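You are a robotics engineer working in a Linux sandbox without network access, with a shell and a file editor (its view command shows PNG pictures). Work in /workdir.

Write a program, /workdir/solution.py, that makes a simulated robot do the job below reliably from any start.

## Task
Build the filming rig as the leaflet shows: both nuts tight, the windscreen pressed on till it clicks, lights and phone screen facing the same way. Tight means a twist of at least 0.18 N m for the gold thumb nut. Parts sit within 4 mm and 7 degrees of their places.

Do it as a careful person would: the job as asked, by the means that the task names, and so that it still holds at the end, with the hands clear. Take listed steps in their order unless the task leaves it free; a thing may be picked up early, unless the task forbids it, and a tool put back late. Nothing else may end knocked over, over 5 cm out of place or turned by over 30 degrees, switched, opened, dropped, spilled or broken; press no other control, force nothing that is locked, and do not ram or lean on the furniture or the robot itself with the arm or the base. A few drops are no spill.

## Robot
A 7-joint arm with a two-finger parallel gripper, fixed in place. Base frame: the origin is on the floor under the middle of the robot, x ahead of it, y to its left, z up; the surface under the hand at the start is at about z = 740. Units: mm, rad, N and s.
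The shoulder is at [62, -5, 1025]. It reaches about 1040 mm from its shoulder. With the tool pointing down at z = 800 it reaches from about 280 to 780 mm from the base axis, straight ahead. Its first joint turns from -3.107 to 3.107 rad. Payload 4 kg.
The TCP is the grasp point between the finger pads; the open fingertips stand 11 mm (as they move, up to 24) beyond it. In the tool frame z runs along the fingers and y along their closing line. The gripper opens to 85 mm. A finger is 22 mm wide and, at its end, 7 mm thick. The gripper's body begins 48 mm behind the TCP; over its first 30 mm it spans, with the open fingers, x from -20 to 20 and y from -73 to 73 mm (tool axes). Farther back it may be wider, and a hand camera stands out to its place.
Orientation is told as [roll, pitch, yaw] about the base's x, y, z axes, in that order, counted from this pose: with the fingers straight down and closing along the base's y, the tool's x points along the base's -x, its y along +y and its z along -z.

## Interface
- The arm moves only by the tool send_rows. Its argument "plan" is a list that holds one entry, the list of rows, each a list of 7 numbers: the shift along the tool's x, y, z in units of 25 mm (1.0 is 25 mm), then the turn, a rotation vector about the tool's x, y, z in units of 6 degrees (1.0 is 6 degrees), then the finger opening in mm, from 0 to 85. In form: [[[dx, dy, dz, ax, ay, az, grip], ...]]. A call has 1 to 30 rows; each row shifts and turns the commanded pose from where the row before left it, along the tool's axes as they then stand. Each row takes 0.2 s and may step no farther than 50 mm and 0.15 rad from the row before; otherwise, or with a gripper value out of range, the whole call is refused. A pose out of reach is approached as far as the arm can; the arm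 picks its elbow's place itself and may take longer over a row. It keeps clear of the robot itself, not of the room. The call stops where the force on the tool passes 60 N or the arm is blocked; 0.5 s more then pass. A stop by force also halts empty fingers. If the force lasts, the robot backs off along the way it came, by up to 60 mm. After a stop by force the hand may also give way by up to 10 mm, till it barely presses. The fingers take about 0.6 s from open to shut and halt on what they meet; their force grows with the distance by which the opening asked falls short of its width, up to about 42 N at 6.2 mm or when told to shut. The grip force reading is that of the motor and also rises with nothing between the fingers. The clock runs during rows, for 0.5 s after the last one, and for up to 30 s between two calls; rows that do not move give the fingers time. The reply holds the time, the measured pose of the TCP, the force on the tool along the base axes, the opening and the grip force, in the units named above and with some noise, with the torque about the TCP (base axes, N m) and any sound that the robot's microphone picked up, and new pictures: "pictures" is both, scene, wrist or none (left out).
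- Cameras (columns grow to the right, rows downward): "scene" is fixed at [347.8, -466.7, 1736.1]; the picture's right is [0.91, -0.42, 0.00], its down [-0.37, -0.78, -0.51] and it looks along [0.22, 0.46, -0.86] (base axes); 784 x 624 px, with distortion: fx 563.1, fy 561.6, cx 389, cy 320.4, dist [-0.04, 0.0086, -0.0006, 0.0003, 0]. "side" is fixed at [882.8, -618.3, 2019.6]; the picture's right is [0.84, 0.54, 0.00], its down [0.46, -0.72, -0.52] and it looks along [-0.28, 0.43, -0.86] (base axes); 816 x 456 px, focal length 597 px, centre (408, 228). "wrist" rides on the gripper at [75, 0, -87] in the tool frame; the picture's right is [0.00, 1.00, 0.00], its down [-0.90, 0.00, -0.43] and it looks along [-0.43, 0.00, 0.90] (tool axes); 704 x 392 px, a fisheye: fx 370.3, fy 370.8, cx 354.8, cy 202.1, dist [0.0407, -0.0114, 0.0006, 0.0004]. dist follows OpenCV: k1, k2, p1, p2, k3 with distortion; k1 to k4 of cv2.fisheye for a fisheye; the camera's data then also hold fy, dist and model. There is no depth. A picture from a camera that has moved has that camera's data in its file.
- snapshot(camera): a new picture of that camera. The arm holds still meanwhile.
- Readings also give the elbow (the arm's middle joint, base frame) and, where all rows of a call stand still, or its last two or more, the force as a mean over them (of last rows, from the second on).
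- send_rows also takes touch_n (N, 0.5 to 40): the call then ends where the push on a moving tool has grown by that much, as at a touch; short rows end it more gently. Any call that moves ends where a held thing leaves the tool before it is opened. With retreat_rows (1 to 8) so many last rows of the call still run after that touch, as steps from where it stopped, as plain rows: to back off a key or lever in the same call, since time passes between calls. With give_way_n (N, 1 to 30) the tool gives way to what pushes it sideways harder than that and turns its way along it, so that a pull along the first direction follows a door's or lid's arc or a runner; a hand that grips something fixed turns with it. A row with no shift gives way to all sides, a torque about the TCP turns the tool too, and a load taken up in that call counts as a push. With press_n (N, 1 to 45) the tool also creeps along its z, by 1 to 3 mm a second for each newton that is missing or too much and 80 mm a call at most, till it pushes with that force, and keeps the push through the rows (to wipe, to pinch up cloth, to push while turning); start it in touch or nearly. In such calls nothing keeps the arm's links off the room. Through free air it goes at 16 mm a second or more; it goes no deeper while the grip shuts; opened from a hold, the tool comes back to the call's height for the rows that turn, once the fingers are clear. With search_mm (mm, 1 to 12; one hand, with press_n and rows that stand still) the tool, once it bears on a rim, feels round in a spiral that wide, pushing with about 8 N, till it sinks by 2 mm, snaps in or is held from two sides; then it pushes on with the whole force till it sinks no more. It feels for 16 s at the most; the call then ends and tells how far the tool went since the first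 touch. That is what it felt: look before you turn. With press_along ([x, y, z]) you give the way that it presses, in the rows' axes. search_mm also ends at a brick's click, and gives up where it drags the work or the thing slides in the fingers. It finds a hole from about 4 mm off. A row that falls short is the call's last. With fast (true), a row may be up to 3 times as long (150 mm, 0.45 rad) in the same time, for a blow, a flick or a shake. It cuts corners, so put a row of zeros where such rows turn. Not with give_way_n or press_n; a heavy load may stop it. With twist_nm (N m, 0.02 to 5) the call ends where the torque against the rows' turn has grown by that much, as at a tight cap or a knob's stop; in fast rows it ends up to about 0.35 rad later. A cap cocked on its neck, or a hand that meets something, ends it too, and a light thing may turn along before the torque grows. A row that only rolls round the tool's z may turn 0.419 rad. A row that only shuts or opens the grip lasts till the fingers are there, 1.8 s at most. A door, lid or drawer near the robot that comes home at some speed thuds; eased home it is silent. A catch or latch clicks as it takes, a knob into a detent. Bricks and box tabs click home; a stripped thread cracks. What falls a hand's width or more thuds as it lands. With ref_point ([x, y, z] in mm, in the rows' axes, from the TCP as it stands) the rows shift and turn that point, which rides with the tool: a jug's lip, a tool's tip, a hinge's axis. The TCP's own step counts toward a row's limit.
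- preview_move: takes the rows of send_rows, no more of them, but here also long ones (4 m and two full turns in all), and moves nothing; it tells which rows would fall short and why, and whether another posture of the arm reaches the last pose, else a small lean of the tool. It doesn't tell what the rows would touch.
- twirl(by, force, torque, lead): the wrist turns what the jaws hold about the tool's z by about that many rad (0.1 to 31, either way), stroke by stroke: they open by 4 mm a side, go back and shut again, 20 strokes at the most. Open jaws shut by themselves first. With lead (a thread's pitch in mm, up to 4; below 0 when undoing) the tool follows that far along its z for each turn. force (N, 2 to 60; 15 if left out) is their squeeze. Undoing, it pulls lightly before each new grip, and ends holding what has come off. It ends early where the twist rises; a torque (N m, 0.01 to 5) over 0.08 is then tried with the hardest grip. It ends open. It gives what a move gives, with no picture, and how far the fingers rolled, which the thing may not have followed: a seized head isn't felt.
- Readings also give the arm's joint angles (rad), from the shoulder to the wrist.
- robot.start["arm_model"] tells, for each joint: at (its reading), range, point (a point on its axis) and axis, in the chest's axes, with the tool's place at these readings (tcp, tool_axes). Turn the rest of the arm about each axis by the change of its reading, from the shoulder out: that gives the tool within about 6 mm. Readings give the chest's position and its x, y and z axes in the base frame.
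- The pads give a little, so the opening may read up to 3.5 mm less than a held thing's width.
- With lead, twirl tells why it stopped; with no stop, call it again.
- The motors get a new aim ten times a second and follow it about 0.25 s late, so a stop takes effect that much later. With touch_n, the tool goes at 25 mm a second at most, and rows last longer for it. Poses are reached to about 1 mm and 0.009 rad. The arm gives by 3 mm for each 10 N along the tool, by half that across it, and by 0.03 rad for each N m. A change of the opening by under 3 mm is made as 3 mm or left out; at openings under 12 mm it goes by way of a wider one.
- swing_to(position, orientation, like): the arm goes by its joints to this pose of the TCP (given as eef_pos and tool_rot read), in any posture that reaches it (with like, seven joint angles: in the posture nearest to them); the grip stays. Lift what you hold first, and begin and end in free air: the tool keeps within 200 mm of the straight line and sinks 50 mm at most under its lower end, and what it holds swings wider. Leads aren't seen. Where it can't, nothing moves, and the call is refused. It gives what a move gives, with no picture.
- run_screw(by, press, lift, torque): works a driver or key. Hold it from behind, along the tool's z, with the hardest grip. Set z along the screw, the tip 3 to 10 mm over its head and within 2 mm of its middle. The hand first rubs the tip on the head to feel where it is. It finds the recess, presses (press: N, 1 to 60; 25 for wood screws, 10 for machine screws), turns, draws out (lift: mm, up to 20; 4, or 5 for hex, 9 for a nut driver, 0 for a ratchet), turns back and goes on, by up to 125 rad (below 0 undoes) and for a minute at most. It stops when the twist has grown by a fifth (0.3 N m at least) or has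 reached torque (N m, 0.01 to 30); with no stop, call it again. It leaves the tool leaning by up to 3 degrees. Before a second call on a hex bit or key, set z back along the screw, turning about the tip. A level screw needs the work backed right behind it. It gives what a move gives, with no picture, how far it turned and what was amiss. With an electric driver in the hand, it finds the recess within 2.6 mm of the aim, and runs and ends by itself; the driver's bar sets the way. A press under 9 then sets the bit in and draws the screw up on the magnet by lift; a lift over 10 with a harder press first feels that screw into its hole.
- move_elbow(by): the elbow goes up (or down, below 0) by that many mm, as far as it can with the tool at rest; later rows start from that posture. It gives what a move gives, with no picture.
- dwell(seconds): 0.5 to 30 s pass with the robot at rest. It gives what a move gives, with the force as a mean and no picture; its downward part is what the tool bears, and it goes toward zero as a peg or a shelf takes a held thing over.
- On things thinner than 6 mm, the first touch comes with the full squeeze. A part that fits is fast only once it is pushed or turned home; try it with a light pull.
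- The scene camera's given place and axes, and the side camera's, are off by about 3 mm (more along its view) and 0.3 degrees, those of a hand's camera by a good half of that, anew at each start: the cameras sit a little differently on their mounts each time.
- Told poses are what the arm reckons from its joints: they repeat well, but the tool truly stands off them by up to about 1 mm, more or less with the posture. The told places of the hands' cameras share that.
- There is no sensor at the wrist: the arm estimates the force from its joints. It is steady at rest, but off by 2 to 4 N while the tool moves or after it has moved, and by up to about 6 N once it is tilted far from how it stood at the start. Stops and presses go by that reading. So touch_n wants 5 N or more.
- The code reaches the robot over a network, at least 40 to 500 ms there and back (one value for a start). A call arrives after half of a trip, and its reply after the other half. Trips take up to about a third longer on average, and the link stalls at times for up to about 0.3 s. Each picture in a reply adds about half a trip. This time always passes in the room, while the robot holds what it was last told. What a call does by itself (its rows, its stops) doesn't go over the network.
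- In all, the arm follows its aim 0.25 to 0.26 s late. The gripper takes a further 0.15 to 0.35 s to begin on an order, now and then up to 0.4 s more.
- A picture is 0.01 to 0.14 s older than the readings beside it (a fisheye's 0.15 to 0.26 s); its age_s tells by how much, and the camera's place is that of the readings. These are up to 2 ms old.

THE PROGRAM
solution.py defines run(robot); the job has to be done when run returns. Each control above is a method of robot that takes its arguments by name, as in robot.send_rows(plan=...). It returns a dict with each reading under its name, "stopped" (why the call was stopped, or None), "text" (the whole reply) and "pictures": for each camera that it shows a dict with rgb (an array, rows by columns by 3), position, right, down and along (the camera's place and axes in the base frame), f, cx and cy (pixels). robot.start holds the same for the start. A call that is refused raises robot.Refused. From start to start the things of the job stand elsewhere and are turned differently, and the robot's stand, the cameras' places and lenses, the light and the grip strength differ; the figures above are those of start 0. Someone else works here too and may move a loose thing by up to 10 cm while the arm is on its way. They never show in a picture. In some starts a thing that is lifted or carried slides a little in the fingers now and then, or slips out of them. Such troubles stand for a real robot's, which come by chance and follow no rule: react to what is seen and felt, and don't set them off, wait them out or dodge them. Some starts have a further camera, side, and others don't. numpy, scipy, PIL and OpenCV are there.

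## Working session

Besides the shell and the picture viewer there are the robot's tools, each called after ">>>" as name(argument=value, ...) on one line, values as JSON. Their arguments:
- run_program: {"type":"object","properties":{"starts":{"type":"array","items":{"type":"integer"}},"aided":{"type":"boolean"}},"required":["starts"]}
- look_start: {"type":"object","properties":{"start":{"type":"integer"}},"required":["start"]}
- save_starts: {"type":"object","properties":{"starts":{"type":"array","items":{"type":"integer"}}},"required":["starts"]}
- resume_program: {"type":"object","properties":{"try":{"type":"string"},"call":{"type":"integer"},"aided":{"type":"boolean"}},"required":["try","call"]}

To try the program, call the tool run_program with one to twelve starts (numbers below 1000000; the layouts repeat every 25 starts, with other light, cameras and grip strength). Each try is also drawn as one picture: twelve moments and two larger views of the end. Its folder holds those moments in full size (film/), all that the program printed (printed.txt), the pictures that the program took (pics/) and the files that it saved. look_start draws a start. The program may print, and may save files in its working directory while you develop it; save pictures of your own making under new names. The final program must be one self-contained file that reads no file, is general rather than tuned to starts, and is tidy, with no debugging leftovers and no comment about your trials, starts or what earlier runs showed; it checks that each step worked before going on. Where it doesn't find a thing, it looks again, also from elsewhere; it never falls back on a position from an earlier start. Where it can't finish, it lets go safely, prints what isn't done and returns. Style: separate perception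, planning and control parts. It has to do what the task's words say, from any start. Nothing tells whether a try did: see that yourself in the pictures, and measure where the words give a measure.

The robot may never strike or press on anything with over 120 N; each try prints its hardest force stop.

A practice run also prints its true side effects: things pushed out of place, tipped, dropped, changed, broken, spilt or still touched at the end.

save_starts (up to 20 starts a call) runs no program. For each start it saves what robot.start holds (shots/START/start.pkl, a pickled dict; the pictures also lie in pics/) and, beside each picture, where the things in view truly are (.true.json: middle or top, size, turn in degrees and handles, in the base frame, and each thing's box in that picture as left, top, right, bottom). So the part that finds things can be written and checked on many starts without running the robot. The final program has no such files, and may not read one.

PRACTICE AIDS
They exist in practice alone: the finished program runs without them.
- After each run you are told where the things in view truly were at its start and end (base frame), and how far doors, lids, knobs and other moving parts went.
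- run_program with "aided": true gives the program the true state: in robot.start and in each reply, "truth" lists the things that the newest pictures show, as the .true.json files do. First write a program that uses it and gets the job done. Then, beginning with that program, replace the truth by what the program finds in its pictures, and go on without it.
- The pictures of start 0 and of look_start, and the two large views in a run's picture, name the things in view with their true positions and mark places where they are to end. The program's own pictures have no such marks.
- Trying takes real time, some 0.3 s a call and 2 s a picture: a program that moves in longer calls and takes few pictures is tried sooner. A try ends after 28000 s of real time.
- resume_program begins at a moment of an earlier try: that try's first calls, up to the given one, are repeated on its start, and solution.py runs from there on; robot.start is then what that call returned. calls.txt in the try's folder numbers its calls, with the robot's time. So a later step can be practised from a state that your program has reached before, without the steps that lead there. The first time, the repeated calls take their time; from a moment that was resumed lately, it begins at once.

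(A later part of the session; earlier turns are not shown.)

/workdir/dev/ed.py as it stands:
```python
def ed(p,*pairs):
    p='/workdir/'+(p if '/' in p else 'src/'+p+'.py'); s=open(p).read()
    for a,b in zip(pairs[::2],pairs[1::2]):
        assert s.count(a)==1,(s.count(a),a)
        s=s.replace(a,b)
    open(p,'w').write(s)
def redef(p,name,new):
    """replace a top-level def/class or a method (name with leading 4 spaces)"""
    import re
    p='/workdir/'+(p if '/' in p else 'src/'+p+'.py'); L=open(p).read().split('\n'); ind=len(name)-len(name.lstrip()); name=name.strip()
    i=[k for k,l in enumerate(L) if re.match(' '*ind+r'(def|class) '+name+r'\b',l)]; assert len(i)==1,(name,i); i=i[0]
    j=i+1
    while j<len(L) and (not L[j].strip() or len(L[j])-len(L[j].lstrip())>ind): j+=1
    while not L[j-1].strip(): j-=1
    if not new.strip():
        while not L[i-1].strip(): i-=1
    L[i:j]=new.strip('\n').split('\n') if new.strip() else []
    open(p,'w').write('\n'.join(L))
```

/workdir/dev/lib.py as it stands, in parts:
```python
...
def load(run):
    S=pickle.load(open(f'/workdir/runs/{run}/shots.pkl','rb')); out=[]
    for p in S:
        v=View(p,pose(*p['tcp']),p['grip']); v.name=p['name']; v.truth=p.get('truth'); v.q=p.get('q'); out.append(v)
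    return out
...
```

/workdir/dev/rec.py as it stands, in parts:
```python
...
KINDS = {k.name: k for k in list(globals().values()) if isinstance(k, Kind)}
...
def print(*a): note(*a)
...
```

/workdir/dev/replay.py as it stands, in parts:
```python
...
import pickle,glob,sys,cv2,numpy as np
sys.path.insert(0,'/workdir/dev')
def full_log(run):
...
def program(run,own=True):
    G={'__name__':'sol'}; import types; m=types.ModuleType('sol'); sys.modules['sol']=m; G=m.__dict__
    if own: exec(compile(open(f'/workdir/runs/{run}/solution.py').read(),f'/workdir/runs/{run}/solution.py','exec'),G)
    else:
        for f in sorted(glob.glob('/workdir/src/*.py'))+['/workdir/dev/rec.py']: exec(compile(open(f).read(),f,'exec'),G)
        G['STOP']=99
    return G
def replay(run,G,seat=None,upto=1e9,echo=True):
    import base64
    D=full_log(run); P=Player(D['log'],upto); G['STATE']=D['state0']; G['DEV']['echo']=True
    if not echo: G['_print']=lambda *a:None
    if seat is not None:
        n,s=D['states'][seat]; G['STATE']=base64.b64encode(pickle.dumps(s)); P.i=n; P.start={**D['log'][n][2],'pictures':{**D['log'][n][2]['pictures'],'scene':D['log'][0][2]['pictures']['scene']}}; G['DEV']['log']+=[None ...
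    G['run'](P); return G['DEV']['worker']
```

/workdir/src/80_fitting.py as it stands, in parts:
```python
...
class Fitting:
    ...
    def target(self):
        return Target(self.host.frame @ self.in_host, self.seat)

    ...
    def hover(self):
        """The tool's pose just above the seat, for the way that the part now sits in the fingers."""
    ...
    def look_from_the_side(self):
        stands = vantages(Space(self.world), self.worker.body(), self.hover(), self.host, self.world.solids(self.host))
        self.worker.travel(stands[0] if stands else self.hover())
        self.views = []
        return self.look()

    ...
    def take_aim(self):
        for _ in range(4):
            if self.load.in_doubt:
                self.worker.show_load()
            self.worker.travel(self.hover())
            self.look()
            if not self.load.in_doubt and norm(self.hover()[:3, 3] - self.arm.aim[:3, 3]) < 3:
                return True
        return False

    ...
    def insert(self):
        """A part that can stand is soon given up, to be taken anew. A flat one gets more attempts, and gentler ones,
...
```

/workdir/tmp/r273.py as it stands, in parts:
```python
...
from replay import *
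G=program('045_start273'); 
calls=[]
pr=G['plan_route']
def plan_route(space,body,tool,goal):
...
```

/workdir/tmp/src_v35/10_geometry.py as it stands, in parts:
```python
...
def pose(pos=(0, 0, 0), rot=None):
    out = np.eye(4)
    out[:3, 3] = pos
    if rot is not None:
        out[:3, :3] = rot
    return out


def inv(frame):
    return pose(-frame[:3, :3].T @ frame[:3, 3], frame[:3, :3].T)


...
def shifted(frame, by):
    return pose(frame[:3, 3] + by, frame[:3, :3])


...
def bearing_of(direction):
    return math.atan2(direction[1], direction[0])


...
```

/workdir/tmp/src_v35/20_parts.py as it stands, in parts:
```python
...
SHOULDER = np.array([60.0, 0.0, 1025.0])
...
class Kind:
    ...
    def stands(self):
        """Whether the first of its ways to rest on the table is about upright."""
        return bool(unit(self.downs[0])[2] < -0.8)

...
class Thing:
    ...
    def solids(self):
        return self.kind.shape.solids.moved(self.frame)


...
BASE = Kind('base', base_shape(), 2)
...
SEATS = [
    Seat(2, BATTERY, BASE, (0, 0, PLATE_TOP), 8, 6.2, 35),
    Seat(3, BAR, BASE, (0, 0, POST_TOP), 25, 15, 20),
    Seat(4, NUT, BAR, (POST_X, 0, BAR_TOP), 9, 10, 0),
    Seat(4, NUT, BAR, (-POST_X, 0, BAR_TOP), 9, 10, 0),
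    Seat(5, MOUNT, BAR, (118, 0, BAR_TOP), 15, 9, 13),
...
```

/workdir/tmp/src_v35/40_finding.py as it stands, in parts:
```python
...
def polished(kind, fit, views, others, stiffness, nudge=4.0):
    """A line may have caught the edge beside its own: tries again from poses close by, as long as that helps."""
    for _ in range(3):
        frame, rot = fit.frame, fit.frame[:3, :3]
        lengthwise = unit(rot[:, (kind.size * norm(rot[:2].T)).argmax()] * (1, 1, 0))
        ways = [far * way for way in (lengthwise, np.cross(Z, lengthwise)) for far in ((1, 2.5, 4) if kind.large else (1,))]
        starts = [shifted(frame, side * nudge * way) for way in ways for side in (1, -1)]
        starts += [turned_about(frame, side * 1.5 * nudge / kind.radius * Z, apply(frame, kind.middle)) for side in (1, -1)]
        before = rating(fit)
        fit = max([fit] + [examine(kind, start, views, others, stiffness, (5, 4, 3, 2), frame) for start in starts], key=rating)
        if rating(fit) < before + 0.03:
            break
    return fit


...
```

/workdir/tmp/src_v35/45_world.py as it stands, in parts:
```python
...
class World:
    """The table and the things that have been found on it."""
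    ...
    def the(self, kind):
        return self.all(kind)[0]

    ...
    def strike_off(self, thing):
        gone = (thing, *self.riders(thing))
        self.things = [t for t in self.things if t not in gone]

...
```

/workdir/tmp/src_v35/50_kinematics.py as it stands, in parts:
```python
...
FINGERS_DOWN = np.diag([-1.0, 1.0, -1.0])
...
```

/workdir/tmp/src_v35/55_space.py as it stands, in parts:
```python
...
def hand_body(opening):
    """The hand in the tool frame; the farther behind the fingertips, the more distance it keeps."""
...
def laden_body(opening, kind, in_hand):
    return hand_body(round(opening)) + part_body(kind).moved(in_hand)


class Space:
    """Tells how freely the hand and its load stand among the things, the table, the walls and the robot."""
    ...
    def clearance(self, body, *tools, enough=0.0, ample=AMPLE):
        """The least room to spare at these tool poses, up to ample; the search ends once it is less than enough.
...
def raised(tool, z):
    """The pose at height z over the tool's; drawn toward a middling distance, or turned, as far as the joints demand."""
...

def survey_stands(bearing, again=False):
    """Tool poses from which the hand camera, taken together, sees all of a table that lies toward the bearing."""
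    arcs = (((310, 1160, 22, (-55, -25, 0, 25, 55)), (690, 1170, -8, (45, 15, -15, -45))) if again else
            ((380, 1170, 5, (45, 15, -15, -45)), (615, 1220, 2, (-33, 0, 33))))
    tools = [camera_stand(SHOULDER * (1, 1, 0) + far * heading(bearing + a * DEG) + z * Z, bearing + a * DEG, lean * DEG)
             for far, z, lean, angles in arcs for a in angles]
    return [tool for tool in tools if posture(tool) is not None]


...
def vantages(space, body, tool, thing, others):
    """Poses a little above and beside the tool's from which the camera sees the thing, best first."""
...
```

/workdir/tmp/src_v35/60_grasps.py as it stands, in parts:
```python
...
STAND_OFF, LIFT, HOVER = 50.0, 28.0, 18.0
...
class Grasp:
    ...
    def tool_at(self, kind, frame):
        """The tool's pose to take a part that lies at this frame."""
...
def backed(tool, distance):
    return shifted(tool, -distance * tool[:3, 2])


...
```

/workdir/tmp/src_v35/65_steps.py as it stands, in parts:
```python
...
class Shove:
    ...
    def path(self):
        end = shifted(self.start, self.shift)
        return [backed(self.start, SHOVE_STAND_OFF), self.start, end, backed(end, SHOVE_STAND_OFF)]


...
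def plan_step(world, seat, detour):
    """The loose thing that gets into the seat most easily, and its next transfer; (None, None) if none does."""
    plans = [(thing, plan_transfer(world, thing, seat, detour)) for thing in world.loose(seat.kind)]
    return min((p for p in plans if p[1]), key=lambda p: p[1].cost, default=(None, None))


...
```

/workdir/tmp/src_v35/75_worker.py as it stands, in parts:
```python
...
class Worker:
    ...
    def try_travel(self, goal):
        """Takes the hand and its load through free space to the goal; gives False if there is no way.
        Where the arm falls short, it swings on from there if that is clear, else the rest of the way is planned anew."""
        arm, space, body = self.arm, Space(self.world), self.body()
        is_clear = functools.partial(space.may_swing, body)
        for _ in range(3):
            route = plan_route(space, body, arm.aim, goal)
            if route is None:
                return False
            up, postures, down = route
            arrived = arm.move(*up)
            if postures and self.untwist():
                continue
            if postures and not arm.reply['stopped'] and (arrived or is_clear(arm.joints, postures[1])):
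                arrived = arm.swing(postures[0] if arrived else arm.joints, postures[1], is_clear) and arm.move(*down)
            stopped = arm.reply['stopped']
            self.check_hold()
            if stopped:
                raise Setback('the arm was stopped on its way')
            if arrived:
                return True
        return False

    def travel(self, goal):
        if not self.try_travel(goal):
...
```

```bash
cd /workdir && export OMP_NUM_THREADS=1 OPENBLAS_NUM_THREADS=1 && diff -r tmp/src_v35 src; tail -3 solution.py | cut -c1-80
```

```text
diff -r tmp/src_v35/80_fitting.py src/80_fitting.py
21a22,27
> def low_side(worker, thing):
>     """The way toward the low end of a part that is cocked in its seat; None if it lies level."""
>     frame = fit_in_seat(worker.world, thing, [worker.look()]).frame
>     return unit(frame[:3, 2] * (1, 1, 0)) if tilt_of(frame) > 1.5 * DEG else None
> 
> 
23c29,30
<     """Presses on a seated part's top with the fingertips; gives how far it was felt to stand above its place."""
---
>     """Presses on a seated part's top with the fingertips; gives how far it was felt to stand above its place.
>     A battery with one end on the rim of its bay is first drawn off that rim."""
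25a33
>     downhill = low_side(worker, thing) if thing.kind is BATTERY else None
30a39,40
>         if downhill is not None:
>             arm.move(shifted(arm.aim, -2 * Z), shifted(arm.aim, 4 * downhill - 4 * Z), speed=10)
Job.recover=lambda j,after_setback:None
STOP = 99
STATE = b'gASVDA4AAAAAAAB9lCiMBXRhYmxllIwWbnVtcHkuX2NvcmUubXVsdGlhcnJheZSMDF9yZW
```

```bash
cd /workdir && export OMP_NUM_THREADS=1 OPENBLAS_NUM_THREADS=1 && python3 - <<'P'
import sys; sys.path.insert(0,'dev')
from ed import *
ed('55_space','''def survey_stands(bearing''','''def plan_detour(space, body, tool, goal):
    """A route to a pose high up from which another route leads to the goal; or None."""
    for up, end in itertools.product((130, 60, 200), (tool, goal)):
        high = raised(end, SHOULDER[2] + up)
        if high is not None and space.clearance(body, high) > 20:
            route = plan_route(space, body, tool, high)
            if route and plan_route(space, body, high, goal):
                return route
    return None


def survey_stands(bearing''')
ed('75_worker','''        for _ in range(3):
            route = plan_route(space, body, arm.aim, goal)
            if route is None:
''','''        for _ in range(4):
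            direct = plan_route(space, body, arm.aim, goal)
            route = direct or plan_detour(space, body, arm.aim, goal)
            if route is None:
''','''            if arrived:
                return True
        return False

    def travel''','''            if arrived and direct:
                return True
        return False

    def travel''')
ed('80_fitting','''        self.worker.travel(stands[0] if stands else self.hover())
''','''        if not any(map(self.worker.try_travel, stands)):
            self.worker.travel(self.hover())
''')
P
cat > tmp/r273b.py <<'P'
import sys,time; sys.path.insert(0,'/workdir/dev')
from replay import *
G=program('045_start273',own=False)
calls=[]
pr=G['plan_route']
def plan_route(space,body,tool,goal):
    t=time.time(); r=pr(space,body,tool,goal); calls.append((space,body,tool,goal,r,time.time()-t)); return r
G['plan_route']=plan_route
G['low_side']=lambda *a:None
w=replay('045_start273',G,seat=10,upto=338,echo=False)
globals().update({k:v for k,v in G.items() if k not in('run','print','plan_route')})
space,body,tool,goal,r,_=calls[-1]; calls.clear()
for p in ([486,116.3,1021.4],[556,144,920],[400,100,1000],[556,144,850]):
    g=pose(np.array(p,float),goal[:3,:3]); calls.clear()
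    d=G['plan_route'](space,body,tool,g); r=d or plan_detour(space,body,tool,g)
    print(p,d is not None,r is not None,[(c[3][:3,3].round(),c[4] is not None,round(c[5],1)) for c in calls])
P
python3 tmp/r273b.py 2>&1 | tail
```

```text
[486, 116.3, 1021.4] False True [(array([ 486.,  116., 1021.]), False, 2.2), (array([ 338.,  357., 1155.]), False, 2.0), (array([ 486.,  116., 1155.]), True, 2.1), (array([ 486.,  116., 1021.]), True, 0.0)]
[556, 144, 920] False True [(array([556., 144., 920.]), False, 2.3), (array([ 338.,  357., 1155.]), False, 2.0), (array([ 512.,  135., 1155.]), True, 2.2), (array([556., 144., 920.]), True, 0.0)]
[400, 100, 1000] False True [(array([ 400.,  100., 1000.]), False, 2.2), (array([ 338.,  357., 1155.]), False, 1.8), (array([ 400.,  100., 1155.]), True, 1.9), (array([ 400.,  100., 1000.]), True, 0.0)]
[556, 144, 850] False True [(array([556., 144., 850.]), False, 2.1), (array([ 338.,  357., 1155.]), False, 1.8), (array([ 512.,  135., 1155.]), True, 1.8), (array([556., 144., 850.]), True, 0.0)]
```

```bash
cd /workdir && export OMP_NUM_THREADS=1 OPENBLAS_NUM_THREADS=1 && cat > dev/routes.py <<'P'
# routes.py RUN... : can every planned transfer be routed?
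import sys,time; sys.path.insert(0,'/workdir/dev')
from replay import *
G=program('',own=False); globals().update({k:v for k,v in G.items() if k not in('run','print')})
rng=np.random.default_rng(0)
for run in sys.argv[1:]:
    D=pickle.load(open(f'/workdir/runs/{run}/log.pkl','rb')); out=[]; t0=time.time()
    for i in range(4,13):
        if i not in D['states']: continue
        s=D['states'][i][1]
        w=World(s['table'],[Thing(KINDS[n],f,None if k is None else SEATS[k]) for n,f,k in s['things']]); w.origins={t.kind:t.frame[:3,3] for t in w.things}
        thing,tr=plan_step(w,SEATS[i],False)
        if not tr: out.append(f'{i}:noplan'); continue
        g=tr.grasp; tool=g.tool_at(thing.kind,thing.frame); ready=backed(tool,STAND_OFF); hb=hand_body(round(g.opening))
        top=raised(w.the(BASE).frame@pose(300*Z,FINGERS_DOWN),1100)
        if top is None: top=survey_stands(bearing_of(w.table[:3,3]-SHOULDER))[1]
        legs=[('in',Space(w),hb,top,(vantages(Space(w),hb,ready,thing,w.solids(thing))+[ready])[0])]
        w.strike_off(thing); lb=laden_body(g.width,thing.kind,inv(g.hand)); hover=shifted(tr.target.frame@g.hand,tr.target.drop*Z); sp=Space(w)
        goals=[hover]
        if tr.target.seat:
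            host=w.the(tr.target.seat.host); goals=vantages(sp,lb,hover,host,w.solids(host))[:1]+goals
        for k,goal in enumerate(goals):
            legs.append((f'carry{k}',sp,lb,shifted(tool,LIFT*Z+rng.normal(0,0.5,3)),goal))
        w.things.append(Thing(thing.kind,tr.target.frame,tr.target.seat))
        legs.append(('out',Space(w),hand_body(round(g.release)),backed(tr.target.frame@g.hand,STAND_OFF),top))
        for name,sp,b,a,z in legs:
            if not plan_route(sp,b,a,z): out.append(f"{i}:{name}:{'detour' if plan_detour(sp,b,a,z) else 'NONE'}")
    print(run,out,round(time.time()-t0),flush=True)
P
ls -d runs/0{33,38,39,40,43,45}_*/log.pkl | sed 's/runs.//; s/.log.pkl//' > tmp/rl.txt; wc -l tmp/rl.txt; ls -d runs/0[23]*/log.pkl | wc -l
(python3 dev/routes.py $(sed -n '1~2p' tmp/rl.txt) > tmp/ra.txt 2>&1 &  python3 dev/routes.py $(sed -n '2~2p' tmp/rl.txt) > tmp/rb.txt 2>&1; wait); cat tmp/ra.txt tmp/rb.txt
```

```text
44 tmp/rl.txt
95
033_start233 [] 2
033_start235 [] 2
033_start237 [] 3
033_start239 [] 2
033_start241 [] 2
038_start243 [] 0
038_start245 [] 0
038_start247 [] 0
039_start243 [] 0
039_start245 ['4:noplan'] 1
039_start247 [] 0
040_start248 [] 0
040_start250 [] 0
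040_start252 [] 0
043_start261 [] 1
043_start263 [] 1
043_start281 [] 1
045_start266 [] 2
045_start268 ['5:noplan'] 1
045_start270 [] 2
045_start272 [] 2
045_start274 [] 2
033_start234 [] 8
033_start236 [] 2
033_start238 [] 2
033_start240 [] 2
038_start242 [] 0
038_start244 [] 0
038_start246 [] 0
039_start242 [] 0
039_start244 [] 0
039_start246 [] 0
040_start243 [] 0
040_start249 [] 0
040_start251 [] 0
043_start260 [] 1
043_start262 [] 1
043_start264 [] 1
043_start283 [] 1
045_start267 ['5:noplan'] 2
045_start269 [] 2
045_start271 [] 2
045_start273 ['10:carry1:detour'] 12
045_start275 [] 1
```

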